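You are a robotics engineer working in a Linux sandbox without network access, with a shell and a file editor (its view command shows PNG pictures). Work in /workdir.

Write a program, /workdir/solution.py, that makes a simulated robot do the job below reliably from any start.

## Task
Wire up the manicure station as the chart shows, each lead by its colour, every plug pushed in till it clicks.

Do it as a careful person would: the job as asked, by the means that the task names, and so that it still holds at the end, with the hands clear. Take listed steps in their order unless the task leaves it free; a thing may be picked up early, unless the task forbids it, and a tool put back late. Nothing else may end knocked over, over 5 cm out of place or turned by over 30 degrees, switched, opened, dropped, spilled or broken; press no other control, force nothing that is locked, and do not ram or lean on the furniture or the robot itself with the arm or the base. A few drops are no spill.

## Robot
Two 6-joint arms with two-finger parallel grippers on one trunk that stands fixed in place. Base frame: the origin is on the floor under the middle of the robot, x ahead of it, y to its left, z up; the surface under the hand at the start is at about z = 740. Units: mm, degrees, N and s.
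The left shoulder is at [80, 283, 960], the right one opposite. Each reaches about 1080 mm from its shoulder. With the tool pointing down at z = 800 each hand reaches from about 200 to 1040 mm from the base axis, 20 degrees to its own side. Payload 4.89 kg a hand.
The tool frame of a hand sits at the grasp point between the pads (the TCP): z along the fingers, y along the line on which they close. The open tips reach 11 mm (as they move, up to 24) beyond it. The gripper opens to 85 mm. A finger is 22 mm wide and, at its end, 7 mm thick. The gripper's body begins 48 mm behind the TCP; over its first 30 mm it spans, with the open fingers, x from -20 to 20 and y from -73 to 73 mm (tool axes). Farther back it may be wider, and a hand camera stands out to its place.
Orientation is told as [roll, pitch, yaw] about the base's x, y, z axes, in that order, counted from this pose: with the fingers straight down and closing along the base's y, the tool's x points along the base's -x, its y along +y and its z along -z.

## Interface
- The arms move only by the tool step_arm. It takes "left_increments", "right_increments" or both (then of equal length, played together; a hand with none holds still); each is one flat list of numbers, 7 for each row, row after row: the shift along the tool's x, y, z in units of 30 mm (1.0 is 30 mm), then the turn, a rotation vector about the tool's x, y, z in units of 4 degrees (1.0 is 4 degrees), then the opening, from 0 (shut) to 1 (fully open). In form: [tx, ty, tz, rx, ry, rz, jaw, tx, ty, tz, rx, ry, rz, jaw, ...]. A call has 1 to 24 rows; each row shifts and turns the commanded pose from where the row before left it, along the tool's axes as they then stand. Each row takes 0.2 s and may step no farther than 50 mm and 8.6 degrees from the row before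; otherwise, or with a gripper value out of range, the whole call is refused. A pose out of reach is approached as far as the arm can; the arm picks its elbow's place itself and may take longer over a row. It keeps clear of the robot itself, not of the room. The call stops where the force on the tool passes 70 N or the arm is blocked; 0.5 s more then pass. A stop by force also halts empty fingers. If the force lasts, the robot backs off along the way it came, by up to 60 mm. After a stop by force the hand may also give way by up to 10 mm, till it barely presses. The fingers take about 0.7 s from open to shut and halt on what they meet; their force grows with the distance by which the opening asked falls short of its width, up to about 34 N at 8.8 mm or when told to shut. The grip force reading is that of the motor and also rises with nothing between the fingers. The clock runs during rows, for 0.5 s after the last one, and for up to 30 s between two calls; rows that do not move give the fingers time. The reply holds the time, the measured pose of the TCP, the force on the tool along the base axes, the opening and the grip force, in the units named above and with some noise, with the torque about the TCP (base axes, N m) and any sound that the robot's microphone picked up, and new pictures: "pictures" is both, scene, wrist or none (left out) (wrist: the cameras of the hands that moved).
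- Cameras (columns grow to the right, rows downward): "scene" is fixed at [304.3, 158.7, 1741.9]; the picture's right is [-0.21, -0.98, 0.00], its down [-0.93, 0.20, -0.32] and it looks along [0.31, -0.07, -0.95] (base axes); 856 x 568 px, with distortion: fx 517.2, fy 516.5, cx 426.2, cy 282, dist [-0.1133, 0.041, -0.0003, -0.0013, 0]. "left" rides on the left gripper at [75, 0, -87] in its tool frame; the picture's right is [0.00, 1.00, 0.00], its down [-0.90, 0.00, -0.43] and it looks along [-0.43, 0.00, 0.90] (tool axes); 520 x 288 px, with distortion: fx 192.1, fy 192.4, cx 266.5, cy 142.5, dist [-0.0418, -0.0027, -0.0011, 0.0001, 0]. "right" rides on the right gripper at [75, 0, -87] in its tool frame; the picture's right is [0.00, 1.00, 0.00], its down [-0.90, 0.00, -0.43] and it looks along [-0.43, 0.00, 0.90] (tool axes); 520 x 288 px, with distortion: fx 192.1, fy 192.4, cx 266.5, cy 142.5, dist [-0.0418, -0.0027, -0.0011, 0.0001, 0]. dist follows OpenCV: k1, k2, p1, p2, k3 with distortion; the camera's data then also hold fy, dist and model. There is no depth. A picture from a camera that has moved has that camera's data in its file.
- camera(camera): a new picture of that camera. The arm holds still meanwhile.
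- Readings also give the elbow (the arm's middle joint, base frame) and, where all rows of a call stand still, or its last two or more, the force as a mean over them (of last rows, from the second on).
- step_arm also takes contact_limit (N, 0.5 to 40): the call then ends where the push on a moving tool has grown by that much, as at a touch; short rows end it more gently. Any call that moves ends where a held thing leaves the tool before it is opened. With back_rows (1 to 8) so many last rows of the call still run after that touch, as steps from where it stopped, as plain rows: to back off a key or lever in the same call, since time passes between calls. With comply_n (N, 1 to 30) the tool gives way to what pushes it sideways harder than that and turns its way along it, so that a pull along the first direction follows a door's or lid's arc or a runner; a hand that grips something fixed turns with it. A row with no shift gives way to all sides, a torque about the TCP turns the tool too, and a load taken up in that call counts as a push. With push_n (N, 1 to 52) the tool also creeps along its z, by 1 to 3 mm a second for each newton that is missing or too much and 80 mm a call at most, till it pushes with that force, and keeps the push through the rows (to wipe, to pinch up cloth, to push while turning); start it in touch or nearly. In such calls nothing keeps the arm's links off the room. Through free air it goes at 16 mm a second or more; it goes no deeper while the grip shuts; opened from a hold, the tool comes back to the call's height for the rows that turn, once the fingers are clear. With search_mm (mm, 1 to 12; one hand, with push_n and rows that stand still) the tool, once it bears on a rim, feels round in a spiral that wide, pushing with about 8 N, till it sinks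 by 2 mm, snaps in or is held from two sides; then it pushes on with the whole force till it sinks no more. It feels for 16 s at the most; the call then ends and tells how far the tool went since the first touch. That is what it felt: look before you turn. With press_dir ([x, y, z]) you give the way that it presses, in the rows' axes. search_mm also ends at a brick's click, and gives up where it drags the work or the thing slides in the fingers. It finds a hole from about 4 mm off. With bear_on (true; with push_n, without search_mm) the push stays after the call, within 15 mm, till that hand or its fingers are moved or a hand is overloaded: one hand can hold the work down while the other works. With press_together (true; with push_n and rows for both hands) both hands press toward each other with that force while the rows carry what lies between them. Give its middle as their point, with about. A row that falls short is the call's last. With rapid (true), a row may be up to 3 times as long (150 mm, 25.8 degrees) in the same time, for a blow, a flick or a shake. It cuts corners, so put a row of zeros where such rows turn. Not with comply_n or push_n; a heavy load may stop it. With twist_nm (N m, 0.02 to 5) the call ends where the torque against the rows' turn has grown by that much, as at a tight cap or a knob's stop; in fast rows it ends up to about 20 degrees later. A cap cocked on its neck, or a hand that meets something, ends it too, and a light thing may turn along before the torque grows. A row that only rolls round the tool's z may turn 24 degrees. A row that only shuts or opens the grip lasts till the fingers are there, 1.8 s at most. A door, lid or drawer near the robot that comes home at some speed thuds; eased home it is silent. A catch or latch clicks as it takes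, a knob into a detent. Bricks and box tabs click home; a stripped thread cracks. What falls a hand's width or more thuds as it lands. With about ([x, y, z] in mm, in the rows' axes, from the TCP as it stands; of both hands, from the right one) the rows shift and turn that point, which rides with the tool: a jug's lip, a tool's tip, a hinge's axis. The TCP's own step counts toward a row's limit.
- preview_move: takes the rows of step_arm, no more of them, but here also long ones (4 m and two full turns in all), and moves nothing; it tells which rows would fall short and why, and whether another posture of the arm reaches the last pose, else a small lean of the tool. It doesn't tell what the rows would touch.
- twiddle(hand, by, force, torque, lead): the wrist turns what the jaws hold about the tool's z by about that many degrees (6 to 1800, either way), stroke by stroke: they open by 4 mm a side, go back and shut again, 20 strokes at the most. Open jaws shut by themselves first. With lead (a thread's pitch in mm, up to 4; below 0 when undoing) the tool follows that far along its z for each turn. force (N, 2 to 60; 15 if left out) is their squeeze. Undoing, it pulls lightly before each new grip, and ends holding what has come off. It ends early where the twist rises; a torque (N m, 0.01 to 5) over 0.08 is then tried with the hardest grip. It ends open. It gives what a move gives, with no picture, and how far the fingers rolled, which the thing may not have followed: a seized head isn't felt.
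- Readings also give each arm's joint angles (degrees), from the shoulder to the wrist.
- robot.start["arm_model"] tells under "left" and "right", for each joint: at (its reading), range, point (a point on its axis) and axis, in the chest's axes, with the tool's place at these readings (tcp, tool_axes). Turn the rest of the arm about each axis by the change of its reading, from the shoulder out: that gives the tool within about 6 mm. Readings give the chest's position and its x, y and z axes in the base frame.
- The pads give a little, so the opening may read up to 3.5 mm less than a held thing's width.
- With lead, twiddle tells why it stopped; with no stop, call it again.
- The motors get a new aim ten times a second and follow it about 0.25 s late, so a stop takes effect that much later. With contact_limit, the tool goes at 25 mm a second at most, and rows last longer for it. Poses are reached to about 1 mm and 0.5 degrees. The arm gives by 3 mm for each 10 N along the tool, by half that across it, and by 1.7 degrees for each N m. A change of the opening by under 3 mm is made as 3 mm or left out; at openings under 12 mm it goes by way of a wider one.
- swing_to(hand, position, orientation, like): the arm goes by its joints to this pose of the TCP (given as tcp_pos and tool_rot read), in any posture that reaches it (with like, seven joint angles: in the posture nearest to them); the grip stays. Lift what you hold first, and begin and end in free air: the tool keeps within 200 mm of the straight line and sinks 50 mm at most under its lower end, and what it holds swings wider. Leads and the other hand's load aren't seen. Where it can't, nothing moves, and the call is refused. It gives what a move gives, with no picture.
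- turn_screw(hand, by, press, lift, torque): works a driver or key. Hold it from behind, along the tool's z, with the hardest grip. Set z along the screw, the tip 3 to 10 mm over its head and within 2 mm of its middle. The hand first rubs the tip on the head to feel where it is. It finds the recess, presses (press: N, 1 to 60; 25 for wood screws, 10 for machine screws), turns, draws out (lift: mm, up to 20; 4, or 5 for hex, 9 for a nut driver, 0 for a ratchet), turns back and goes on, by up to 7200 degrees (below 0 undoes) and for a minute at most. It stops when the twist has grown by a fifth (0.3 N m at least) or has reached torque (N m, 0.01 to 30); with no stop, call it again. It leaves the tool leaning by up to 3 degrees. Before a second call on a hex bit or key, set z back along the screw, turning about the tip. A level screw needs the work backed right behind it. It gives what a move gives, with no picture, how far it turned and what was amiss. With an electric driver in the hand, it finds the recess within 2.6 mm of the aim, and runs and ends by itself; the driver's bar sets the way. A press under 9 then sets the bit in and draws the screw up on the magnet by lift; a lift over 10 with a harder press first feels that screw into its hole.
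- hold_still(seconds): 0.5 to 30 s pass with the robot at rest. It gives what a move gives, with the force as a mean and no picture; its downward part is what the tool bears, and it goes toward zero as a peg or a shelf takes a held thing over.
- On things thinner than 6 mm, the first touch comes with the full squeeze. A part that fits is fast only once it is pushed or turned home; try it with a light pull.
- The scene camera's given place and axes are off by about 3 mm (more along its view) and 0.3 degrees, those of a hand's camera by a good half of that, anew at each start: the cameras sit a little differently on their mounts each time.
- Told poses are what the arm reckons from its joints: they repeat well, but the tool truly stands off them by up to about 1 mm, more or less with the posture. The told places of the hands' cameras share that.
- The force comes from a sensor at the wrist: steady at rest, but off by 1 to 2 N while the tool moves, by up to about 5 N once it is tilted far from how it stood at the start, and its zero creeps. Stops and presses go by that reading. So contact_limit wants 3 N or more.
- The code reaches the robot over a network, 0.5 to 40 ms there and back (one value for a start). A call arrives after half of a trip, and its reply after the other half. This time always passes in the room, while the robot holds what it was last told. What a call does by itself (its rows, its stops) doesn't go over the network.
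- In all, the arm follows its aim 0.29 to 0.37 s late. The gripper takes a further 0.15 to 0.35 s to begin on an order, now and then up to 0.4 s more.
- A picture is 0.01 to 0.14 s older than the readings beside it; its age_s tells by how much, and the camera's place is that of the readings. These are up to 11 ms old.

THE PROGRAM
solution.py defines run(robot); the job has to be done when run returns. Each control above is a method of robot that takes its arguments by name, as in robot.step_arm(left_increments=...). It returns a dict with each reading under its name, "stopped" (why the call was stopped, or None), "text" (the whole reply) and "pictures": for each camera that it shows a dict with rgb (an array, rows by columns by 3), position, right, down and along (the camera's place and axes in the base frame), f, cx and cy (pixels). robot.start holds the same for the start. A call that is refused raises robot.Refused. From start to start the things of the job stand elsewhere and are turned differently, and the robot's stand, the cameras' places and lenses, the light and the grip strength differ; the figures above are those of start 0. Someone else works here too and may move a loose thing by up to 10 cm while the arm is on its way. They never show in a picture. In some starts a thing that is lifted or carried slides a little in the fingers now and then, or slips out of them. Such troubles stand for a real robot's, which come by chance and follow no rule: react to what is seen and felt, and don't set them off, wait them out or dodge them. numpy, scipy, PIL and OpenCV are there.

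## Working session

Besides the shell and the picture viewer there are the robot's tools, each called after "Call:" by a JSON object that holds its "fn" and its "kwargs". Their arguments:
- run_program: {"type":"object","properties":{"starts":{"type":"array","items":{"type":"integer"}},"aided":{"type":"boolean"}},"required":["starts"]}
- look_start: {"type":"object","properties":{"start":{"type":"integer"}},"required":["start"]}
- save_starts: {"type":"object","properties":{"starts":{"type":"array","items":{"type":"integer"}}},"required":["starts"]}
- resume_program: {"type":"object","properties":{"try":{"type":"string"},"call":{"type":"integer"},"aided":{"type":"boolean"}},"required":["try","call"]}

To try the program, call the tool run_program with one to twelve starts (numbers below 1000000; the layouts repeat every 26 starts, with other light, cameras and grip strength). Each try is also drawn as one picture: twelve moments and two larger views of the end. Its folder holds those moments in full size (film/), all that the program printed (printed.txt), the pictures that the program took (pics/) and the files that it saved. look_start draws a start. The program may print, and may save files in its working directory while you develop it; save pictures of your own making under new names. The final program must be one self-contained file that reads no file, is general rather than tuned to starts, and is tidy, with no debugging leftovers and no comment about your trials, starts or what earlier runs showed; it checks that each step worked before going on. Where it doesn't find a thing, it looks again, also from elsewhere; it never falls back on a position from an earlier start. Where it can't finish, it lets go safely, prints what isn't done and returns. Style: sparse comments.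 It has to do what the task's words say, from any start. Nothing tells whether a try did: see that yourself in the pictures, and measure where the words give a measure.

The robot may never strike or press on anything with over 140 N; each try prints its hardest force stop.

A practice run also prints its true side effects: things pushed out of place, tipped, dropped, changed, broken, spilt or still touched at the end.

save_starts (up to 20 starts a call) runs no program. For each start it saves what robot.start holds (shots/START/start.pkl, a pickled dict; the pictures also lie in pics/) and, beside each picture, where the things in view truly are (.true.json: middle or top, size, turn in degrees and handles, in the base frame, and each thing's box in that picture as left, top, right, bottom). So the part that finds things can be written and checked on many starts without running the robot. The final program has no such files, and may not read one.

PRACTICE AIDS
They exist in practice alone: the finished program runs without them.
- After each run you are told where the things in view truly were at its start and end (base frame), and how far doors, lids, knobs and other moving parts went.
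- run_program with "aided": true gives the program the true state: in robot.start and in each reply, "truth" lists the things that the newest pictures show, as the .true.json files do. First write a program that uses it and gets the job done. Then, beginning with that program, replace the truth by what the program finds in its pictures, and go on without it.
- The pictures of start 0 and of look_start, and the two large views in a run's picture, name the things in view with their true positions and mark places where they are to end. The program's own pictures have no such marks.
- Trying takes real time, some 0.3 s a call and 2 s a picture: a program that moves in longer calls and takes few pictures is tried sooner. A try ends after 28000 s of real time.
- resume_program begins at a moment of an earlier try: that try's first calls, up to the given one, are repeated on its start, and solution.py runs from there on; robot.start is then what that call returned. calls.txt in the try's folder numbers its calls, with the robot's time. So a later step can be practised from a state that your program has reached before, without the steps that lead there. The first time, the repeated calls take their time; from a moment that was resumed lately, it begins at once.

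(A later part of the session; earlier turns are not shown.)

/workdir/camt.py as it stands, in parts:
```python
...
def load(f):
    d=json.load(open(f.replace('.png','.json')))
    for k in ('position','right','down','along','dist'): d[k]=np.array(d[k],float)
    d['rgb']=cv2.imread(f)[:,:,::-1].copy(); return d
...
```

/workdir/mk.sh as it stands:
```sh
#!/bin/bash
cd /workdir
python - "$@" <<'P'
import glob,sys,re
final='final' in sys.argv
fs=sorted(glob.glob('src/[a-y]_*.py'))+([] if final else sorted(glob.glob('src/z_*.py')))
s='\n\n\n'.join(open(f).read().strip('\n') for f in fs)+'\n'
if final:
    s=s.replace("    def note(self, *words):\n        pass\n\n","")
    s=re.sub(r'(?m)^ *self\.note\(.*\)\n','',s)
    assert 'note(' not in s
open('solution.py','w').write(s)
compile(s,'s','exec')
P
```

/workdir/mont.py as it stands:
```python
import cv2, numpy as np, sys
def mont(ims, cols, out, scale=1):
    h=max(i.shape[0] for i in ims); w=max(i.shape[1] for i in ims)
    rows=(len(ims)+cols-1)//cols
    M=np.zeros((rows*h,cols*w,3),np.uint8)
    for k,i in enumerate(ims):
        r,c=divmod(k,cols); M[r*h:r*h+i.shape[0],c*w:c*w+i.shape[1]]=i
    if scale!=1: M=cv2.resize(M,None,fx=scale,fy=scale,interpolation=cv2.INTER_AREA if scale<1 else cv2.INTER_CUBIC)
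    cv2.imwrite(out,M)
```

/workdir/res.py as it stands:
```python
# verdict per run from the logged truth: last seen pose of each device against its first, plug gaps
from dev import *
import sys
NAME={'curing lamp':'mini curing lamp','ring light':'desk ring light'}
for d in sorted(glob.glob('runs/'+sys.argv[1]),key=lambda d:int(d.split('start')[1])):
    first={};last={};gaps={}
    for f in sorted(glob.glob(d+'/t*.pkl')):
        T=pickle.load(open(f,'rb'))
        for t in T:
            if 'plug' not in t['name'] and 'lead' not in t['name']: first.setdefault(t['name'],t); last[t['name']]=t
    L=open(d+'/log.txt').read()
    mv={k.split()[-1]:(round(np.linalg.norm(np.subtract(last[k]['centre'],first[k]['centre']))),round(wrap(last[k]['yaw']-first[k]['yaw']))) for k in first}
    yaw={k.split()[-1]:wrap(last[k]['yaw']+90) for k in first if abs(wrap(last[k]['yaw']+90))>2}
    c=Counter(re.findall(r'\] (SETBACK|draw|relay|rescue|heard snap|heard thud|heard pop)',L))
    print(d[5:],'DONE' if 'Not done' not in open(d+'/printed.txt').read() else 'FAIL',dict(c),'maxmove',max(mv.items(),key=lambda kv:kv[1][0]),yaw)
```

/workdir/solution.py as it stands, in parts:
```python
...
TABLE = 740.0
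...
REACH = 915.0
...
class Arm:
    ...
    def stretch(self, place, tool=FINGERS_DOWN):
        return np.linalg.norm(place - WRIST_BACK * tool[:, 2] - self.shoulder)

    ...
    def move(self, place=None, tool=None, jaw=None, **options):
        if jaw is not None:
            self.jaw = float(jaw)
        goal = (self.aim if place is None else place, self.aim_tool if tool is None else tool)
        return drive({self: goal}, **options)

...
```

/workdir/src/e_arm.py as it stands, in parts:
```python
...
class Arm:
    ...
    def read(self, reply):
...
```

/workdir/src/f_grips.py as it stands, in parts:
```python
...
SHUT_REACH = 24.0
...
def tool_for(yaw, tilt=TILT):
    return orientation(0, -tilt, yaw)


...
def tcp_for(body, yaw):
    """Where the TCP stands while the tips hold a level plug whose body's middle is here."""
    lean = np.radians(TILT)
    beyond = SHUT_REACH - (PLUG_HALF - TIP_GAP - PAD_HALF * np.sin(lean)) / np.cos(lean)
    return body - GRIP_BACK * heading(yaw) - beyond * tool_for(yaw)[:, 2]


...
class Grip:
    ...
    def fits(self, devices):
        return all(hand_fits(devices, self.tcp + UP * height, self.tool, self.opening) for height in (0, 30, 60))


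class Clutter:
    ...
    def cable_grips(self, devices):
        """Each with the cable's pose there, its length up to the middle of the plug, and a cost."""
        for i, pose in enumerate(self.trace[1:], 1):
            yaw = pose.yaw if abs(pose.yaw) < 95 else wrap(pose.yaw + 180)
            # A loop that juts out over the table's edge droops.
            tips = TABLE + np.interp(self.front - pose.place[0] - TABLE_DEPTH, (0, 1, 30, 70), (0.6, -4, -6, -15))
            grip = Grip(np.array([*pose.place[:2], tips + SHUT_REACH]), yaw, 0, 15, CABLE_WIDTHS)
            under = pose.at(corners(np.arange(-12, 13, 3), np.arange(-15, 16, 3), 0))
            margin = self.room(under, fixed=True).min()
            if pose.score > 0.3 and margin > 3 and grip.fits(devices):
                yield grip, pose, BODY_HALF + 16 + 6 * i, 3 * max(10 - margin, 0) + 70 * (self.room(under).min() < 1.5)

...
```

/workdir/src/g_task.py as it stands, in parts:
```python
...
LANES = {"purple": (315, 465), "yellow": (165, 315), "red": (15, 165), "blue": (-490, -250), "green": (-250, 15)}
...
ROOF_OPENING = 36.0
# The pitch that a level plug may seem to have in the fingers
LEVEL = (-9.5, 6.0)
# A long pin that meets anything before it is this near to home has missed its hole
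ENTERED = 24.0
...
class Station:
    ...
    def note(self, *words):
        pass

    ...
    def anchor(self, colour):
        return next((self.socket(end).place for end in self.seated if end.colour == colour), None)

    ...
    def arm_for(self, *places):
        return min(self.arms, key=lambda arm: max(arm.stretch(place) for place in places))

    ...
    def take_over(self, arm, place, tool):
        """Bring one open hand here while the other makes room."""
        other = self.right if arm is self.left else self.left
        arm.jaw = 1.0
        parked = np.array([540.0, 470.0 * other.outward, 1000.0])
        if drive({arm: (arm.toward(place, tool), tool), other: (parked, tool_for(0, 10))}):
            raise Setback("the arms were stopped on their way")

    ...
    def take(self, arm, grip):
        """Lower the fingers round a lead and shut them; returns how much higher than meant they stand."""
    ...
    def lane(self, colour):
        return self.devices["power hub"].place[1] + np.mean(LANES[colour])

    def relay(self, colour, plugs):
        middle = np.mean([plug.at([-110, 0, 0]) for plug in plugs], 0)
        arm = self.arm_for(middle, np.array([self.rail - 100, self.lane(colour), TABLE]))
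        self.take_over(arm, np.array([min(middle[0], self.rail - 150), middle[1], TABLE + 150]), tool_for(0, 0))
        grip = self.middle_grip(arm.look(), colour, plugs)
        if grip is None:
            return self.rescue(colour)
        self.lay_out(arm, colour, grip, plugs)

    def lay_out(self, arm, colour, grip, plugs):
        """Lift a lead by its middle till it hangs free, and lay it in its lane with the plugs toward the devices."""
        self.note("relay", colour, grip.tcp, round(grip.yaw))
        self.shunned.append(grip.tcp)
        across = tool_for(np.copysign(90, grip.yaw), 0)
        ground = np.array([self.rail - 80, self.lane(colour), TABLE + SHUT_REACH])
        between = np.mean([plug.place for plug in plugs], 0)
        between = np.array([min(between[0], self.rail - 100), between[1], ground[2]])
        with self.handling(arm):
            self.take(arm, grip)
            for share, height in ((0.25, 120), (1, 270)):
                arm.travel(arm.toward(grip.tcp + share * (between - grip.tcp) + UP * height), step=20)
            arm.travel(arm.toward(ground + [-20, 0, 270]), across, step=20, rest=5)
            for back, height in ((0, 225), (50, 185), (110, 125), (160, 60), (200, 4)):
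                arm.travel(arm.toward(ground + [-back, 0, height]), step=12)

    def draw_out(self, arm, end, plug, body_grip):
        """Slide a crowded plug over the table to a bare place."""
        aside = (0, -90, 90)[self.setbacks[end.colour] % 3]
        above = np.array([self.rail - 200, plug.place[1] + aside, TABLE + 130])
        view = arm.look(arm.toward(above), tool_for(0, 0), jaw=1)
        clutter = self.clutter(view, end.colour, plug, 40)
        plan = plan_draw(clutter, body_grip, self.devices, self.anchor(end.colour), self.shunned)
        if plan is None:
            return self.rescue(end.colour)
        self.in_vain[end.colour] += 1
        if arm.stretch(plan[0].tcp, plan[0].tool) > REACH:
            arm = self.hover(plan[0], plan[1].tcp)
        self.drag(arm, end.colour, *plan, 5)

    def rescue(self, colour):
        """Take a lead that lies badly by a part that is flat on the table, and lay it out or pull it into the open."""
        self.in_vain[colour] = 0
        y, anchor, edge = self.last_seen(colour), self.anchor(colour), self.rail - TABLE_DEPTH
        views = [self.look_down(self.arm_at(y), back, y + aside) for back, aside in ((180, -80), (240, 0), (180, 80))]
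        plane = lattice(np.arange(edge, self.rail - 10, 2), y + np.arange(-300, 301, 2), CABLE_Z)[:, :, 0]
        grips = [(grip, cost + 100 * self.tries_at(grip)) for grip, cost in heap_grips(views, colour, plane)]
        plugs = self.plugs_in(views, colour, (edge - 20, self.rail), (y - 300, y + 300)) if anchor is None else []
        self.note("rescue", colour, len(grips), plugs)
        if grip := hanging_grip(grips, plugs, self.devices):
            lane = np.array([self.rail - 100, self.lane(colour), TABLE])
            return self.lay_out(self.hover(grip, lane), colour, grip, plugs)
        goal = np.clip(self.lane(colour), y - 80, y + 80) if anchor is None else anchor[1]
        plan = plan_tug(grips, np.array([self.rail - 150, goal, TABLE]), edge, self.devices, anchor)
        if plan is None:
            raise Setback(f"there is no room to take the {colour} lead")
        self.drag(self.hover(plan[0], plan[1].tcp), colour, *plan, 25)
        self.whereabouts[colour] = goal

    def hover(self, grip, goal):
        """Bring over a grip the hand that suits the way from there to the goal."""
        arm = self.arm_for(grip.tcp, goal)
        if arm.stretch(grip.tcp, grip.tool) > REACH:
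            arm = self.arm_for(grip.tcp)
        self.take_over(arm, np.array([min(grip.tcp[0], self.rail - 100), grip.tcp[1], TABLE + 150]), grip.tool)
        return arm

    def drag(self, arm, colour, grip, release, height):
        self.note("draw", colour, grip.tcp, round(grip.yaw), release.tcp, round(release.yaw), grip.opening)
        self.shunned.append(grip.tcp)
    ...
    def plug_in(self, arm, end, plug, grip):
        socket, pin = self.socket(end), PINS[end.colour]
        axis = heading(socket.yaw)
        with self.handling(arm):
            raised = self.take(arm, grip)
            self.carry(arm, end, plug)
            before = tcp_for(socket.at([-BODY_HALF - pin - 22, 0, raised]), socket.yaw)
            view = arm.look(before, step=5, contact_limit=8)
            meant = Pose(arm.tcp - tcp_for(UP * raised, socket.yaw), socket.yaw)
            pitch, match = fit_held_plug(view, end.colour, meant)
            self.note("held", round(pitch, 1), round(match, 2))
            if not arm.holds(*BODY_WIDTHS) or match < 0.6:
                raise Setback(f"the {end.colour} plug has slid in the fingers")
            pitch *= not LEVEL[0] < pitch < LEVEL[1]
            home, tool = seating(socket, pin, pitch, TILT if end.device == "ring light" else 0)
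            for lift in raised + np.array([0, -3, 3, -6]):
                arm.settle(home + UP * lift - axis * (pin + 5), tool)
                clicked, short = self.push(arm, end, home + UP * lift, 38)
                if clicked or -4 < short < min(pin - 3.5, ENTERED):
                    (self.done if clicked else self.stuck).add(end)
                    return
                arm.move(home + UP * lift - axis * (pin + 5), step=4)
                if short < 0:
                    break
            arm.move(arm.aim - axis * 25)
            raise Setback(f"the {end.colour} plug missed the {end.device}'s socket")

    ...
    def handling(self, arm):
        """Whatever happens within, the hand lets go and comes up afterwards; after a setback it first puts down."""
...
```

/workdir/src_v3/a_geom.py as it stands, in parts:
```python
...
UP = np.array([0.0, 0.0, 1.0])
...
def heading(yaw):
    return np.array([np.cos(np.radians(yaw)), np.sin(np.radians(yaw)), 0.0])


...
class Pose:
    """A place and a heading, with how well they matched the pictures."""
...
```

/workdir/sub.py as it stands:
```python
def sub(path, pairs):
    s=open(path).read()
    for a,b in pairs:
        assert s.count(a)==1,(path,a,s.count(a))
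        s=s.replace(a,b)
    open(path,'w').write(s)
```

View /workdir/runs/032_start7/film.png

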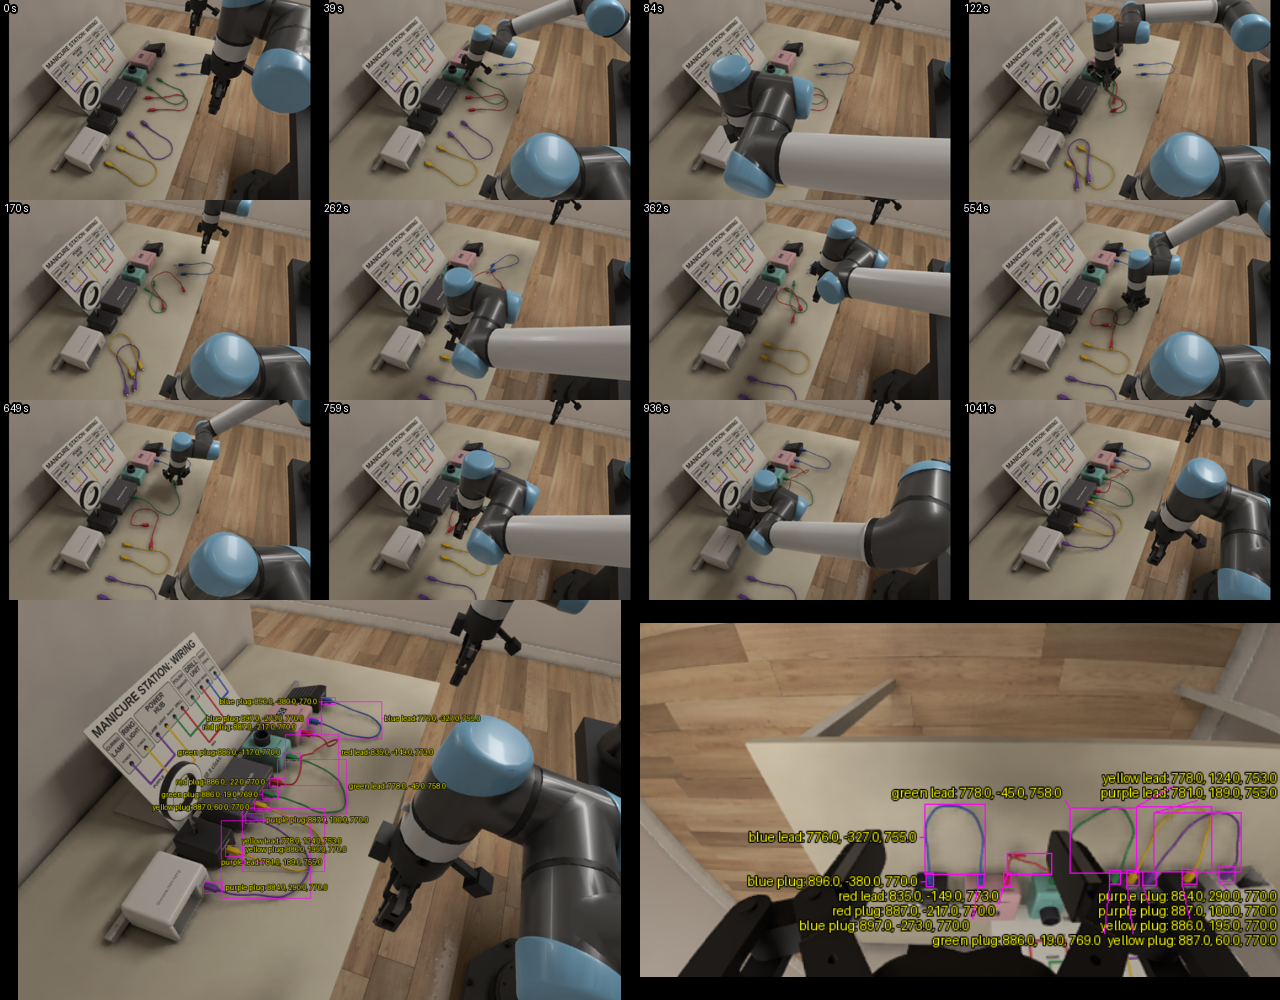

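```bash
cd /workdir && python - <<'E'
from dev import *
for d in sorted(glob.glob('runs/032*')):
    L=open(d+'/log.txt').read().split('\n'); job=None
    for i,l in enumerate(L):
        if '] job' in l: job=l.split('> ')[1]
        m=re.match(r'\[(\d+) t\d+\] held (\S+)',l)
        if m:
            n=int(m[1]); v=pickle.load(open(glob.glob(f'{d}/v{n:03d}_*.pkl')[0],'rb'))
            T=[t for t in pickle.load(open(f'{d}/t{n:03d}.pkl','rb')) if t['name']==job.split()[0]+' plug']
            t=min(T,key=lambda t:np.linalg.norm(np.array(t['centre'])-v[1]))
            if abs(float(m[2]))>3.5 or abs(t['tilt']-90)>2: print(d[5:],job,m[2],'true',t['tilt']-90,np.array(t['centre'])-(v[1]-tcp_for(UP*0,0)),[x.split('push')[1] for x in L[i+1:i+8] if 'push' in x][:2], 'snap' in ''.join(L[i+1:i+9]))
E
```

```text
032_start10 yellow ring light POWER 6.9 true 6 [ 1.   0.3 -0.4] [' [-9.7 -0.3  0.4] [-13.9   1.5   4.1] ', ' [-9.5 -0.3  0.7] [-25.2   1.7   5.6] '] False
032_start17 yellow power hub LIGHT 3.7 true 5 [1.2 0.8 1.1] [' [-7.8 -0.1 -2.3] [-6.3 -0.4 -3. ] ', ' [-3.2 -0.  -1.8] [-10.3   0.6  -0.7] '] True
032_start21 blue drill unit PEDAL -1.1 true 3 [11.9  0.3  0.5] [' [-26.2   0.5  -1.8] [-1.  -0.9 -3.5] ', ' [-18.6   0.1  -1.8] [-6.  -1.2 -4.3] '] True
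032_start21 yellow power hub LIGHT 6.2 true 5 [ 1.2 -0.2  1.3] [' [-7.2 -0.3  1.6] [-6.5 -1.1  2.5] ', ' [-3.4 -0.1  1.8] [-10.4  -0.7   2.7] '] True
032_start21 purple power hub LAMP 5.1 true 4 [2.3 0.4 0.5] [' [-8.9 -0.2 -0.8] [-9.   1.2 -1.2] ', ' [-6.3 -0.1 -0.7] [-18.6   2.9   3.7] '] True
032_start24 green polish shaker POWER 4.6 true 0 [1.6 0.1 0.3] [' [-7.2  0.   0.2] [-7.1 -0.3  2.4] ', ' [-3.1  0.7  0.7] [-11.9   0.1   1.9] '] True
032_start3 blue drill unit PEDAL -7.1 true 0 [12.   0.1 -0.4] [' [-25.8   0.4  -0.3] [ 0.4  0.3 -0.8] ', ' [-17.9   0.5  -0.1] [-4.5 -0.   0.9] '] True
032_start3 red drill unit POWER -4.0 true 0 [ 1.  -0.5  0.1] [' [-7.7  0.1  0.3] [-6.7 -2.4  0.7] ', ' [-3.5  0.   0.4] [-13.9  -0.7   4.2] '] True
032_start3 purple curing lamp POWER 0.7 true 3 [-0.6  0.  -0.5] [' [-6.5  0.5 -0.8] [-5.9  0.2  1. ] ', ' [-2.3  0.7 -0.6] [-9.1  1.2  2.3] '] True
```

```bash
cd /workdir && python - <<'E'
from sub import sub
sub('src/f_grips.py',[
('''            if pose.score > 0.3 and margin > 3 and grip.fits(devices):
''','''            if pose.score > 0.3 and margin > 3 and pose.place[0] < self.front - 10 and grip.fits(devices):
''')])
sub('src/g_task.py',[
('''# The pitch that a level plug may seem to have in the fingers
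LEVEL = (-9.5, 6.0)
''','''# By the pin's length, the pitch that a held plug may seem to have and still be taken for level
LEVEL = {10: (-9, 9), 30: (-10, 5)}
'''),
('''            pitch *= not LEVEL[0] < pitch < LEVEL[1]
''','''            pitch *= not LEVEL[pin][0] < pitch < LEVEL[pin][1]
'''),
('''        return self.devices["power hub"].place[1] + np.mean(LANES[colour])
''','''        """Where a waiting lead's plugs are to lie."""
        return np.array([self.rail - 80, self.devices["power hub"].place[1] + np.mean(LANES[colour]), TABLE])

    def hover(self, grip, goal):
        """Bring over a grip the hand that suits the way from there to the goal."""
        arm = self.arm_for(grip.tcp, goal)
        if arm.stretch(grip.tcp, grip.tool) > REACH:
            arm = self.arm_for(grip.tcp)
        self.take_over(arm, np.array([min(grip.tcp[0], self.rail - 100), grip.tcp[1], TABLE + 150]), grip.tool)
        return arm
'''),
('''        arm = self.arm_for(middle, np.array([self.rail - 100, self.lane(colour), TABLE]))
''','''        arm = self.arm_for(middle, self.lane(colour))
'''),
('''        self.lay_out(arm, colour, grip, plugs)

    def lay_out(self, arm, colour, grip, plugs):''','''        self.lay_out(colour, grip, plugs)

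    def lay_out(self, colour, grip, plugs):'''),
('''        across = tool_for(np.copysign(90, grip.yaw), 0)
        ground = np.array([self.rail - 80, self.lane(colour), TABLE + SHUT_REACH])
''','''        across = tool_for(np.copysign(90, grip.yaw), 0)
        ground = self.lane(colour) + UP * SHUT_REACH
        arm = self.hover(grip, ground)
'''),
('''        if arm.stretch(plan[0].tcp, plan[0].tool) > REACH:
            arm = self.hover(plan[0], plan[1].tcp)
        self.drag(arm, end.colour, *plan, 5)
''','''        self.drag(end.colour, *plan, 5)
'''),
('''            lane = np.array([self.rail - 100, self.lane(colour), TABLE])
            return self.lay_out(self.hover(grip, lane), colour, grip, plugs)
        goal = np.clip(self.lane(colour), y - 80, y + 80) if anchor is None else anchor[1]
''','''            return self.lay_out(colour, grip, plugs)
        goal = np.clip(self.lane(colour)[1], y - 80, y + 80) if anchor is None else anchor[1]
'''),
('''        self.drag(self.hover(plan[0], plan[1].tcp), colour, *plan, 25)
        self.whereabouts[colour] = goal

    def hover(self, grip, goal):
        """Bring over a grip the hand that suits the way from there to the goal."""
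        arm = self.arm_for(grip.tcp, goal)
        if arm.stretch(grip.tcp, grip.tool) > REACH:
            arm = self.arm_for(grip.tcp)
        self.take_over(arm, np.array([min(grip.tcp[0], self.rail - 100), grip.tcp[1], TABLE + 150]), grip.tool)
        return arm

    def drag(self, arm, colour, grip, release, height):
''','''        self.drag(colour, *plan, 25)
        self.whereabouts[colour] = goal

    def drag(self, colour, grip, release, height):
'''),
('''        self.shunned.append(grip.tcp)
        with self.handling(arm):
            self.take(arm, grip)
            arm.move(arm.aim + UP * height)
''','''        self.shunned.append(grip.tcp)
        arm = self.hover(grip, release.tcp)
        with self.handling(arm):
            self.take(arm, grip)
            arm.move(arm.aim + UP * height)
'''),
])
E
./mk.sh; awk 'length>120' solution.py | head; python -m pyflakes solution.py 2>/dev/null | head
```

```text
            self.note("push", frame(self.socket(end).yaw) @ (arm.tcp - home), frame(self.socket(end).yaw) @ load, arm.heard)
    if pic: _pk.dump(({k: x for k, x in pic.items()}, self.tcp, self.tool, self.opening, self.shift), open(f"v{_N[0]:03d}_{self.side}.pkl", "wb"))
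    print("setbacks", _C["SETBACK"], "draws", _C["draw"], "calls", _N[0], "sim", _N[1], "real", round(_time.time() - _T0))
```

```bash
cd /workdir && cat > z_exp_slip.py <<'E'
# Practice only: drop things on purpose and corrupt beliefs, to exercise the recovery code.
_R = {}
def _rng(self):
    return _R.setdefault("r", np.random.default_rng(int(abs(self.left.tcp[0] * 977) + self.robot.start["left_tcp_pos"][1] * 131) % 2**31))
_travel = Arm.travel
_budget = Counter()
def _tr(self, *a, **k):
    out = _travel(self, *a, **k)
    st = _R.get("st")
    if st and self.jaw == 0 and 1 < self.opening < 15 and self.tcp[2] > TABLE + 50:
        kind = "plug" if self.opening > 9 else "cable"
        if _budget[kind] < (3 if kind == "plug" else 2) and _rng(st).random() < (0.1 if kind == "plug" else 0.08):
            _budget[kind] += 1
            st.note("SLIP", kind, self.tcp)
            self.move(jaw=0.4); self.move(rest=3); self.move(jaw=0)
    return out
Arm.travel = _tr
_connect = Station.connect
def _co(self, plug, end):
    r = _rng(self)
    if _budget["plugpos"] < 2 and r.random() < 0.2:
        _budget["plugpos"] += 1
        d = heading(r.uniform(0, 360)) * r.uniform(40, 100); d[0] = min(d[0], self.rail - 40 - plug.place[0])
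        self.note("FAKE plug", d); plug = Pose(plug.place + d, plug.yaw, plug.score)
    elif _budget["dev"] < 1 and r.random() < 0.15:
        _budget["dev"] += 1
        d = np.array([0, r.choice([-1, 1]) * r.uniform(25, 100), 0])
        self.note("FAKE device", end.device, d); self.devices[end.device].place = self.devices[end.device].place + d
    return _connect(self, plug, end)
Station.connect = _co
_work = Station.work
def _w(self):
    _R["st"] = self
    _work(self)
Station.work = _w
E
cp z_exp_slip.py src/z_exp.py && ./mk.sh
```

```text
(no output)
```

Call:
{"fn": "run_program", "kwargs": {"starts": [0,5,9,14,19,22], "aided": true}}

```text
start 0: the program ran to its end; ended at 1413 s after 842 calls; force stops 0; side effects: none; picture: runs/033_start0/film.png
truly, at the start (base frame, mm): purple lead middle [502.0, 138.0, 743.0]; purple plug middle [593.0, 213.0, 746.0], turned -70.0 degrees; purple plug middle [620.0, 138.0, 746.0], turned -70.0 degrees; yellow lead middle [465.0, 298.0, 742.0]; yellow plug middle [565.0, 361.0, 746.0], turned -78.0 degrees; yellow plug middle [582.0, 283.0, 746.0], turned -78.0 degrees; green lead middle [466.0, 9.0, 742.0]; green plug middle [579.0, 38.0, 747.0], turned -96.0 degrees; green plug middle [575.0, -42.0, 746.0], turned -96.0 degrees; red lead middle [561.0, 15.0, 743.0]; red plug middle [676.0, 44.0, 746.0], turned -96.0 degrees; red plug middle [668.0, -35.0, 746.0], turned -95.0 degrees; blue lead middle [525.0, -191.0, 743.0]; blue plug middle [651.0, -171.0, 746.0], turned -99.0 degrees; blue plug middle [639.0, -250.0, 746.0], turned -99.0 degrees; drill unit middle [795.0, -193.0, 770.0], turned -96.0 degrees
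truly, at the end (base frame, mm): purple lead middle [632.0, 240.0, 754.0]; purple plug middle [737.0, 338.0, 770.0], turned -91.0 degrees; purple plug middle [736.0, 148.0, 770.0], turned -90.0 degrees; yellow lead middle [628.0, 171.0, 753.0]; yellow plug middle [736.0, 245.0, 770.0], turned -90.0 degrees; yellow plug middle [737.0, 108.0, 770.0], turned -90.0 degrees; green lead middle [628.0, 1.0, 752.0]; green plug middle [737.0, 67.0, 770.0], turned -90.0 degrees; green plug middle [736.0, -65.0, 769.0], turned -90.0 degrees; red lead middle [634.0, -75.0, 757.0]; red plug middle [737.0, -170.0, 770.0], turned 89.0 degrees; red plug middle [737.0, 27.0, 770.0], turned 90.0 degrees; blue lead middle [654.0, -250.0, 755.0]; blue plug middle [745.0, -337.0, 770.0], turned -90.0 degrees; blue plug middle [747.0, -226.0, 770.0], turned -90.0 degrees; desk ring light middle [806.0, 245.0, 861.0], turned -90.0 degrees
Setback: the drill unit is not where it was
Setback: the red plug is not where it was
Setback: the red plug has slid in the fingers
Setback: the red plug missed the drill unit's socket
Setback: the red plug has slid in the fingers
setbacks 5 draws 3 calls 842 sim 1413.4 real 1536

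start 5: the program ran to its end; ended at 1207 s after 738 calls; force stops 0; side effects: none; picture: runs/033_start5/film.png
truly, at the start (base frame, mm): purple lead middle [597.0, 189.0, 743.0]; purple plug middle [716.0, 202.0, 746.0], turned -103.0 degrees; purple plug middle [695.0, 125.0, 747.0], turned -103.0 degrees; yellow lead middle [614.0, 315.0, 743.0]; yellow plug middle [722.0, 363.0, 746.0], turned -86.0 degrees; yellow plug middle [727.0, 283.0, 746.0], turned -86.0 degrees; green lead middle [626.0, -45.0, 743.0]; green plug middle [743.0, -55.0, 746.0], turned -115.0 degrees; green plug middle [710.0, -127.0, 746.0], turned -115.0 degrees; red lead middle [696.0, 98.0, 743.0]; red plug middle [806.0, 139.0, 746.0], turned -89.0 degrees; red plug middle [807.0, 59.0, 746.0], turned -90.0 degrees; blue lead middle [635.0, -207.0, 743.0]; blue plug middle [761.0, -227.0, 746.0], turned -117.0 degrees; blue plug middle [725.0, -298.0, 746.0], turned -117.0 degrees; polish shaker middle [872.0, -67.0, 781.0], turned -92.0 degrees
truly, at the end (base frame, mm): purple lead middle [733.0, 249.0, 754.0]; purple plug middle [837.0, 351.0, 770.0], turned -91.0 degrees; purple plug middle [836.0, 149.0, 770.0], turned -91.0 degrees; yellow lead middle [727.0, 172.0, 753.0]; yellow plug middle [837.0, 245.0, 770.0], turned -90.0 degrees; yellow plug middle [835.0, 109.0, 770.0], turned -90.0 degrees; green lead middle [728.0, 1.0, 753.0]; green plug middle [837.0, 69.0, 770.0], turned -90.0 degrees; green plug middle [837.0, -68.0, 770.0], turned -90.0 degrees; red lead middle [732.0, -72.0, 755.0]; red plug middle [837.0, 29.0, 770.0], turned -90.0 degrees; red plug middle [836.0, -161.0, 770.0], turned -91.0 degrees; blue lead middle [728.0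, -272.0, 754.0]; blue plug middle [846.0, -218.0, 770.0], turned -90.0 degrees; blue plug middle [847.0, -331.0, 770.0], turned -90.0 degrees; desk ring light middle [906.0, 245.0, 861.0], turned -90.0 degrees
Setback: the blue plug has slid in the fingers
Setback: the green plug is not where it was
Setback: something lies under the fingers
Setback: the power hub is not where it was
Setback: the yellow plug has slid in the fingers
Setback: the yellow plug is not where it was
Setback: the yellow plug missed the power hub's socket
Setback: something lies under the fingers
setbacks 8 draws 7 calls 738 sim 1206.7 real 1255

start 9: the program ran to its end; ended at 1021 s after 682 calls; force stops 0; side effects: none; picture: runs/033_start9/film.png
truly, at the start (base frame, mm): purple lead middle [547.0, 117.0, 743.0]; purple plug middle [651.0, 172.0, 746.0], turned -82.0 degrees; purple plug middle [663.0, 93.0, 746.0], turned -82.0 degrees; yellow lead middle [520.0, 258.0, 743.0]; yellow plug middle [633.0, 294.0, 746.0], turned -92.0 degrees; yellow plug middle [630.0, 214.0, 746.0], turned -92.0 degrees; green lead middle [532.0, -151.0, 744.0]; green plug middle [645.0, -148.0, 746.0], turned -108.0 degrees; green plug middle [630.0, -222.0, 746.0], turned -111.0 degrees; red lead middle [515.0, -53.0, 744.0]; red plug middle [622.0, 12.0, 746.0], turned -75.0 degrees; red plug middle [623.0, -66.0, 746.0], turned -73.0 degrees; blue lead middle [467.0, -324.0, 742.0]; blue plug middle [595.0, -314.0, 746.0], turned -103.0 degrees; blue plug middle [576.0, -392.0, 746.0], turned -103.0 degrees; drill unit middle [805.0, -295.0, 770.0], turned -90.0 degrees
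truly, at the end (base frame, mm): purple lead middle [633.0, 137.0, 754.0]; purple plug middle [737.0, 238.0, 770.0], turned -90.0 degrees; purple plug middle [737.0, 44.0, 770.0], turned -90.0 degrees; yellow lead middle [628.0, 70.0, 753.0]; yellow plug middle [737.0, 145.0, 770.0], turned -90.0 degrees; yellow plug middle [736.0, 4.0, 770.0], turned -90.0 degrees; green lead middle [628.0, -102.0, 753.0]; green plug middle [737.0, -36.0, 770.0], turned -90.0 degrees; green plug middle [737.0, -165.0, 770.0], turned -90.0 degrees; red lead middle [631.0, -177.0, 754.0]; red plug middle [735.0, -76.0, 770.0], turned -89.0 degrees; red plug middle [736.0, -266.0, 770.0], turned -91.0 degrees; blue lead middle [644.0, -400.0, 758.0]; blue plug middle [746.0, -322.0, 770.0], turned -90.0 degrees; blue plug middle [747.0, -410.0, 770.0], turned -90.0 degrees; mini curing lamp middle [806.0, 285.0, 778.0], turned -90.0 degrees
Setback: the blue plug is not where it was
Setback: the blue plug missed the drill unit's socket
Setback: the drill unit is not where it was
Setback: the blue plug is not where it was
Setback: the blue plug has slid in the fingers
Setback: the blue plug has slid in the fingers
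setbacks 6 draws 10 calls 682 sim 1021.4 real 1100

start 14: the program ran to its end; ended at 1201 s after 740 calls; force stops 0; side effects: none; picture: runs/033_start14/film.png
truly, at the start (base frame, mm): purple lead middle [685.0, 145.0, 743.0]; purple plug middle [799.0, 185.0, 746.0], turned -91.0 degrees; purple plug middle [792.0, 103.0, 746.0], turned -86.0 degrees; yellow lead middle [610.0, 369.0, 743.0]; yellow plug middle [707.0, 435.0, 746.0], turned -76.0 degrees; yellow plug middle [727.0, 358.0, 746.0], turned -76.0 degrees; green lead middle [650.0, -5.0, 744.0]; green plug middle [766.0, -26.0, 746.0], turned -119.0 degrees; green plug middle [726.0, -95.0, 746.0], turned -120.0 degrees; red lead middle [651.0, 58.0, 745.0]; red plug middle [732.0, 136.0, 747.0], turned -71.0 degrees; red plug middle [775.0, 67.0, 747.0], turned -66.0 degrees; blue lead middle [607.0, -111.0, 743.0]; blue plug middle [728.0, -155.0, 746.0], turned -128.0 degrees; blue plug middle [678.0, -217.0, 746.0], turned -128.0 degrees; polish shaker middle [869.0, -20.0, 781.0], turned -93.0 degrees
truly, at the end (base frame, mm): purple lead middle [733.0, 294.0, 753.0]; purple plug middle [836.0, 396.0, 770.0], turned -91.0 degrees; purple plug middle [836.0, 199.0, 770.0], turned -90.0 degrees; yellow lead middle [749.0, 218.0, 759.0]; yellow plug middle [837.0, 295.0, 770.0], turned 90.0 degrees; yellow plug middle [836.0, 160.0, 770.0], turned 89.0 degrees; green lead middle [729.0, 44.0, 754.0]; green plug middle [837.0, 119.0, 770.0], turned -90.0 degrees; green plug middle [836.0, -21.0, 770.0], turned -90.0 degrees; red lead middle [732.0, -18.0, 754.0]; red plug middle [836.0, 79.0, 770.0], turned -90.0 degrees; red plug middle [837.0, -110.0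, 770.0], turned -90.0 degrees; blue lead middle [728.0, -226.0, 754.0]; blue plug middle [846.0, -166.0, 770.0], turned -90.0 degrees; blue plug middle [846.0, -280.0, 770.0], turned -90.0 degrees; desk ring light middle [906.0, 295.0, 861.0], turned -90.0 degrees
Setback: the blue plug has slid in the fingers
Setback: the blue plug is not where it was
Setback: the blue plug has slid in the fingers
Setback: something lies under the fingers
Setback: the green plug has slid in the fingers
Setback: the power hub is not where it was
setbacks 6 draws 6 calls 740 sim 1201.0 real 1386

start 19: the program ran to its end; ended at 1173 s after 726 calls; force stops 0; side effects: none; picture: runs/033_start19/film.png
truly, at the start (base frame, mm): purple lead middle [732.0, 101.0, 743.0]; purple plug middle [850.0, 96.0, 746.0], turned -112.0 degrees; purple plug middle [820.0, 22.0, 746.0], turned -112.0 degrees; yellow lead middle [596.0, 171.0, 741.0]; yellow plug middle [709.0, 204.0, 746.0], turned -93.0 degrees; yellow plug middle [705.0, 124.0, 747.0], turned -93.0 degrees; green lead middle [719.0, -112.0, 743.0]; green plug middle [838.0, -105.0, 746.0], turned -108.0 degrees; green plug middle [812.0, -182.0, 746.0], turned -102.0 degrees; red lead middle [695.0, -82.0, 744.0]; red plug middle [810.0, -62.0, 746.0], turned -97.0 degrees; red plug middle [800.0, -138.0, 746.0], turned -102.0 degrees; blue lead middle [679.0, -305.0, 743.0]; blue plug middle [796.0, -252.0, 746.0], turned -84.0 degrees; blue plug middle [804.0, -332.0, 746.0], turned -84.0 degrees; drill unit middle [947.0, -340.0, 770.0], turned -87.0 degrees
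truly, at the end (base frame, mm): purple lead middle [782.0, 90.0, 754.0]; purple plug middle [885.0, 189.0, 770.0], turned -90.0 degrees; purple plug middle [887.0, 0.0, 770.0], turned -90.0 degrees; yellow lead middle [779.0, 17.0, 756.0]; yellow plug middle [885.0, -40.0, 770.0], turned 90.0 degrees; yellow plug middle [887.0, 95.0, 770.0], turned 90.0 degrees; green lead middle [778.0, -148.0, 753.0]; green plug middle [887.0, -80.0, 770.0], turned -90.0 degrees; green plug middle [886.0, -211.0, 770.0], turned -90.0 degrees; red lead middle [782.0, -218.0, 754.0]; red plug middle [886.0, -120.0, 770.0], turned -90.0 degrees; red plug middle [887.0, -311.0, 770.0], turned -90.0 degrees; blue lead middle [783.0, -418.0, 754.0]; blue plug middle [897.0, -367.0, 770.0], turned -90.0 degrees; blue plug middle [897.0, -474.0, 770.0], turned -90.0 degrees
Setback: the blue plug has slid in the fingers
Setback: the blue lead is caught
Setback: the blue plug is not where it was
Setback: the red plug is not where it was
Setback: the yellow plug has slid in the fingers
Setback: the ring light is not where it was
setbacks 6 draws 8 calls 726 sim 1173.0 real 1283

start 22: the program ran to its end; ended at 1256 s after 768 calls; force stops 0; side effects: none; picture: runs/033_start22/film.png
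truly, at the start (base frame, mm): purple lead middle [681.0, 128.0, 743.0]; purple plug middle [760.0, 212.0, 746.0], turned -63.0 degrees; purple plug middle [800.0, 145.0, 747.0], turned -65.0 degrees; yellow lead middle [691.0, 338.0, 743.0]; yellow plug middle [779.0, 417.0, 746.0], turned -68.0 degrees; yellow plug middle [809.0, 342.0, 746.0], turned -68.0 degrees; green lead middle [686.0, -151.0, 744.0]; green plug middle [778.0, -77.0, 746.0], turned -71.0 degrees; green plug middle [805.0, -153.0, 746.0], turned -71.0 degrees; red lead middle [718.0, 97.0, 744.0]; red plug middle [846.0, 93.0, 746.0], turned -103.0 degrees; red plug middle [797.0, 18.0, 746.0], turned -113.0 degrees; blue lead middle [684.0, -215.0, 743.0]; blue plug middle [810.0, -200.0, 747.0], turned -103.0 degrees; blue plug middle [796.0, -279.0, 746.0], turned -101.0 degrees; foot pedal middle [934.0, -320.0, 768.0], turned -92.0 degrees
truly, at the end (base frame, mm): purple lead middle [781.0, 238.0, 754.0]; purple plug middle [885.0, 339.0, 770.0], turned -88.0 degrees; purple plug middle [886.0, 150.0, 770.0], turned -90.0 degrees; yellow lead middle [778.0, 171.0, 753.0]; yellow plug middle [886.0, 245.0, 770.0], turned -90.0 degrees; yellow plug middle [887.0, 110.0, 770.0], turned -90.0 degrees; green lead middle [777.0, 9.0, 753.0]; green plug middle [886.0, 69.0, 770.0], turned -90.0 degrees; green plug middle [885.0, -51.0, 770.0], turned -90.0 degrees; red lead middle [782.0, -69.0, 757.0]; red plug middle [887.0, -156.0, 770.0], turned 90.0 degrees; red plug middle [887.0, 29.0, 770.0], turned 90.0 degrees; blue lead middle [777.0, -260.0, 754.0]; blue plug middle [896.0, -212.0, 770.0], turned -90.0 degrees; blue plug middle [897.0, -320.0, 770.0], turned -90.0 degrees
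Setback: the blue plug is not where it was
Setback: the foot pedal is not where it was
Setback: the green plug is not where it was
Setback: the green plug missed the polish shaker's socket
Setback: the yellow plug missed the power hub's socket
Setback: the yellow plug has slid in the fingers
setbacks 6 draws 5 calls 768 sim 1256.5 real 1366
```

```bash
cd /workdir; python res.py '033*'; for r in 0 5 9 22; do grep -n -B26 "missed the .*socket" runs/033_start$r/log.txt | grep "SLIP\|FAKE\|held\|push\|SETBACK\|shut\|job\|close" | cut -c1-125; echo; done
```

```text
033_start0 DONE {'relay': 15, 'heard snap': 10, 'draw': 3, 'SETBACK': 5, 'rescue': 3} maxmove ('hub', (18, -4)) {}
033_start5 DONE {'relay': 7, 'SETBACK': 8, 'heard snap': 10, 'draw': 7, 'rescue': 5} maxmove ('shaker', (34, 2)) {}
033_start9 DONE {'relay': 4, 'heard snap': 10, 'SETBACK': 6, 'rescue': 5, 'draw': 10} maxmove ('hub', (41, 3)) {}
033_start14 DONE {'relay': 10, 'heard snap': 10, 'SETBACK': 6, 'rescue': 3, 'draw': 6} maxmove ('shaker', (37, 3)) {}
033_start19 DONE {'relay': 6, 'heard snap': 10, 'SETBACK': 6, 'draw': 8, 'rescue': 4, 'heard thud': 1} maxmove ('shaker', (25, -3)) {}
033_start22 DONE {'relay': 10, 'heard snap': 10, 'SETBACK': 6, 'rescue': 2, 'draw': 5} maxmove ('shaker', (29, -5)) {'lamp': 3.0}
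254-[523 t901] job <671.9,146.2 3.6 s0.77> red drill unit POWER
256-[526 t909] close red <671.2,145.8 6.7 s0.91>
260-[540 t932] shut 3.2
267-[555 t961] job <658.2,142.3 2.2 s0.81> red drill unit POWER
269-[559 t969] close red <656.9,142.1 3.4 s0.94>
271-[565 t977] shut 13.2
272-[569 t985] held 1.1 0.96
273-[570 t986] SLIP plug [ 711.1 -169.   791.4]
274-[575 t993] push [-6.   0.8 -0.2] [ 0.3  0.1 -0.2] 
275-[576 t994] push [-0.1  0.4 -0.3] [ 0.1 -0.  -0.7] 
276-[577 t995] push [ 2.4 -0.2 -0.1] [-0.1 -0.2 -0.2] 
277-[578 t996] push [ 4.5  0.4 -0.1] [ 0.1 -0.  -0.4] 
278-[579 t998] push [ 7.4 -0.1 -0.1] [-0.9  0.5 -0.4] 
279:[585 t1005] SETBACK the red plug missed the drill unit's socket

271-[489 t800] close yellow <676.5,293.7 -1.1 s0.87>
272-[489 t800] SETBACK the yellow plug is not where it was
279-[492 t808] job <676.3,294.3 -1.5 s0.77> yellow power hub LIGHT
281-[495 t815] close yellow <676.2,293.6 -0.9 s0.88>
283-[500 t822] shut 12.8
284-[505 t830] held -0.1 0.97
285-[506 t832] SLIP plug [812.8 109.5 791. ]
286-[511 t838] push [-5.  -0.2  0.6] [-0.4 -0.9 -0.1] 
287-[512 t840] push [0.8 0.1 0.2] [-0.6 -0.1  0.6] 
288-[513 t841] push [3.6 0.2 0.6] [-0.7  0.  -0.2] 
289-[514 t842] push [5.1 0.  0.7] [-1.1  0.4  0.2] 
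290-[515 t843] push [5.6 0.  0.5] [-7.6  0.6  1.7] 
291-[516 t844] push [ 6.5 -0.1  1. ] [-14.    3.2   3.7] 
292-[517 t845] push [ 6.6 -0.8  1.3] [-22.2   0.8   4.9] 
293-[518 t846] push [ 6.7 -1.   1.7] [-27.5   2.1   5.2] 
294-[519 t847] push [ 6.9 -1.   1.8] [-33.7  -1.1   4.4] 
295-[520 t848] push [ 7.  -1.   1.8] [-42.1   1.3   4.6] 
296:[526 t855] SETBACK the yellow plug missed the power hub's socket

58-[127 t208] push [-9.3  0.3  0. ] [-14.2   0.5   3.3] 
59-[128 t209] push [-5.   0.4  0.6] [-14.2   0.4   1.1] 
60-[129 t210] push [-3.   0.3  0.4] [-14.3   1.1   1.6] 
62-[130 t211] push [-1.4  0.3  0.5] [-15.9   0.7   2.3] snap
64-[136 t218] FAKE plug [  8.3 -47.6   0. ]
65-[136 t218] job <605.5,-351.7 47.3 s0.84> blue drill unit PEDAL
67-[139 t223] close blue <596.3,-304.6 49.5 s0.95>
68-[139 t223] SETBACK the blue plug is not where it was
70-[141 t226] job <596.8,-304.1 47.3 s0.84> blue drill unit PEDAL
72-[144 t231] close blue <595.9,-304.5 48.0 s0.98>
74-[149 t237] shut 13.1
75-[153 t244] held -4.1 0.94
76-[154 t244] SLIP plug [ 689.8 -324.2  791.4]
77-[160 t252] push [-25.8  -0.1  -0.1] [0.5 0.1 0.1] 
78-[161 t253] push [-17.   -0.4   0. ] [ 0.1 -0.3  0.1] 
79-[162 t255] push [-8.1 -0.1  0.1] [-0.4 -0.5  0.5] 
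80-[163 t256] push [-0.2  0.1  0.2] [-0.3 -0.1  0. ] 
81-[164 t257] push [1.6 0.3 0.2] [ 0.3  0.1 -0.1] 
82-[165 t258] push [ 4.4 -0.1  0.3] [0.  0.4 0.2] 
83-[166 t259] push [ 7.1 -0.5  0.3] [ 0.2 -0.2  0.1] 
84:[172 t267] SETBACK the blue plug missed the drill unit's socket

155-[309 t525] job <783.4,19.1 5.3 s0.75> green power hub SHAKER
157-[312 t531] close green <786.6,18.6 3.4 s0.95>
159-[316 t537] shut 13.2
160-[320 t543] held -0.1 0.98
161-[324 t548] push [-8.3  0.1  0.1] [-10.1   2.2   1.4] 
162-[325 t549] push [-6.3 -0.   0.4] [-16.2   2.    2.8] 
163-[326 t550] push [-4.  -0.1  0.4] [-17.2   2.7   2.7] 
165-[327 t551] push [-1.8 -0.1  0.6] [-16.8   1.7   2.1] snap
167-[334 t562] job <817.9,-45.0 -8.5 s0.75> green polish shaker POWER
169-[337 t566] close green <819.1,-44.7 -8.2 s0.94>
171-[343 t574] shut 12.8
172-[347 t580] held -0.1 0.92
173-[348 t581] SLIP plug [860.7 -52.1 791. ]
174-[353 t588] push [-6.4 -0.1  0.5] [ 0.3  0.2 -0.5] 
175-[354 t589] push [-0.8 -0.6  0.4] [ 0.   1.1 -0.8] 
176-[355 t590] push [ 1.5 -0.5  0.5] [ 0.3  0.4 -0.3] 
177-[356 t591] push [ 4.3 -0.2  0.3] [0.3 0.5 0.1] 
178-[357 t592] push [ 6.9 -0.1  0.4] [ 0.6  0.1 -0.2] 
179-[358 t594] push [7.6 0.  0.9] [-5.1 -1.1  1.8] 
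180:[364 t601] SETBACK the green plug missed the polish shaker's socket
222-[452 t736] push [-8.2 -0.   1.3] [-10.4   2.6   3.5] 
223-[453 t737] push [-4.8 -0.1  1.6] [-11.4   2.2   2. ] 
225-[454 t738] push [-2.9 -0.2  1.5] [-15.2   1.6   2. ] snap
232-[461 t749] job <798.6,294.6 0.8 s0.78> yellow power hub LIGHT
234-[464 t755] close yellow <798.9,295.2 2.1 s0.96>
236-[469 t762] shut 12.8
237-[473 t769] held -1.0 0.98
238-[474 t770] SLIP plug [866.2 109.9 791.4]
239-[481 t779] push [-6.4 -0.3 -0.3] [-0.1 -0.4 -0.5] 
240-[482 t780] push [ 0.1 -0.2 -0.5] [-0.4 -0.3 -0.4] 
241-[483 t781] push [ 2.5 -0.1 -0.4] [-0.8 -0.7 -0.2] 
242-[484 t782] push [ 4.4 -0.4 -0.2] [-3.6 -0.9  0.2] 
243-[485 t784] push [ 4.8 -0.6  0.3] [-12.    1.2   1.8] 
244-[486 t785] push [ 4.7 -0.5  0.1] [-18.2   0.6   2.5] 
245-[487 t786] push [ 4.8 -0.6  0.2] [-27.4   3.7   3.8] 
246-[488 t787] push [ 5.  -0.6  0.3] [-34.1   1.3   2.9] 
247-[489 t788] push [ 5.2 -0.6  0.4] [-41.9   2.8   3.6] 
248:[495 t795] SETBACK the yellow plug missed the power hub's socket
```

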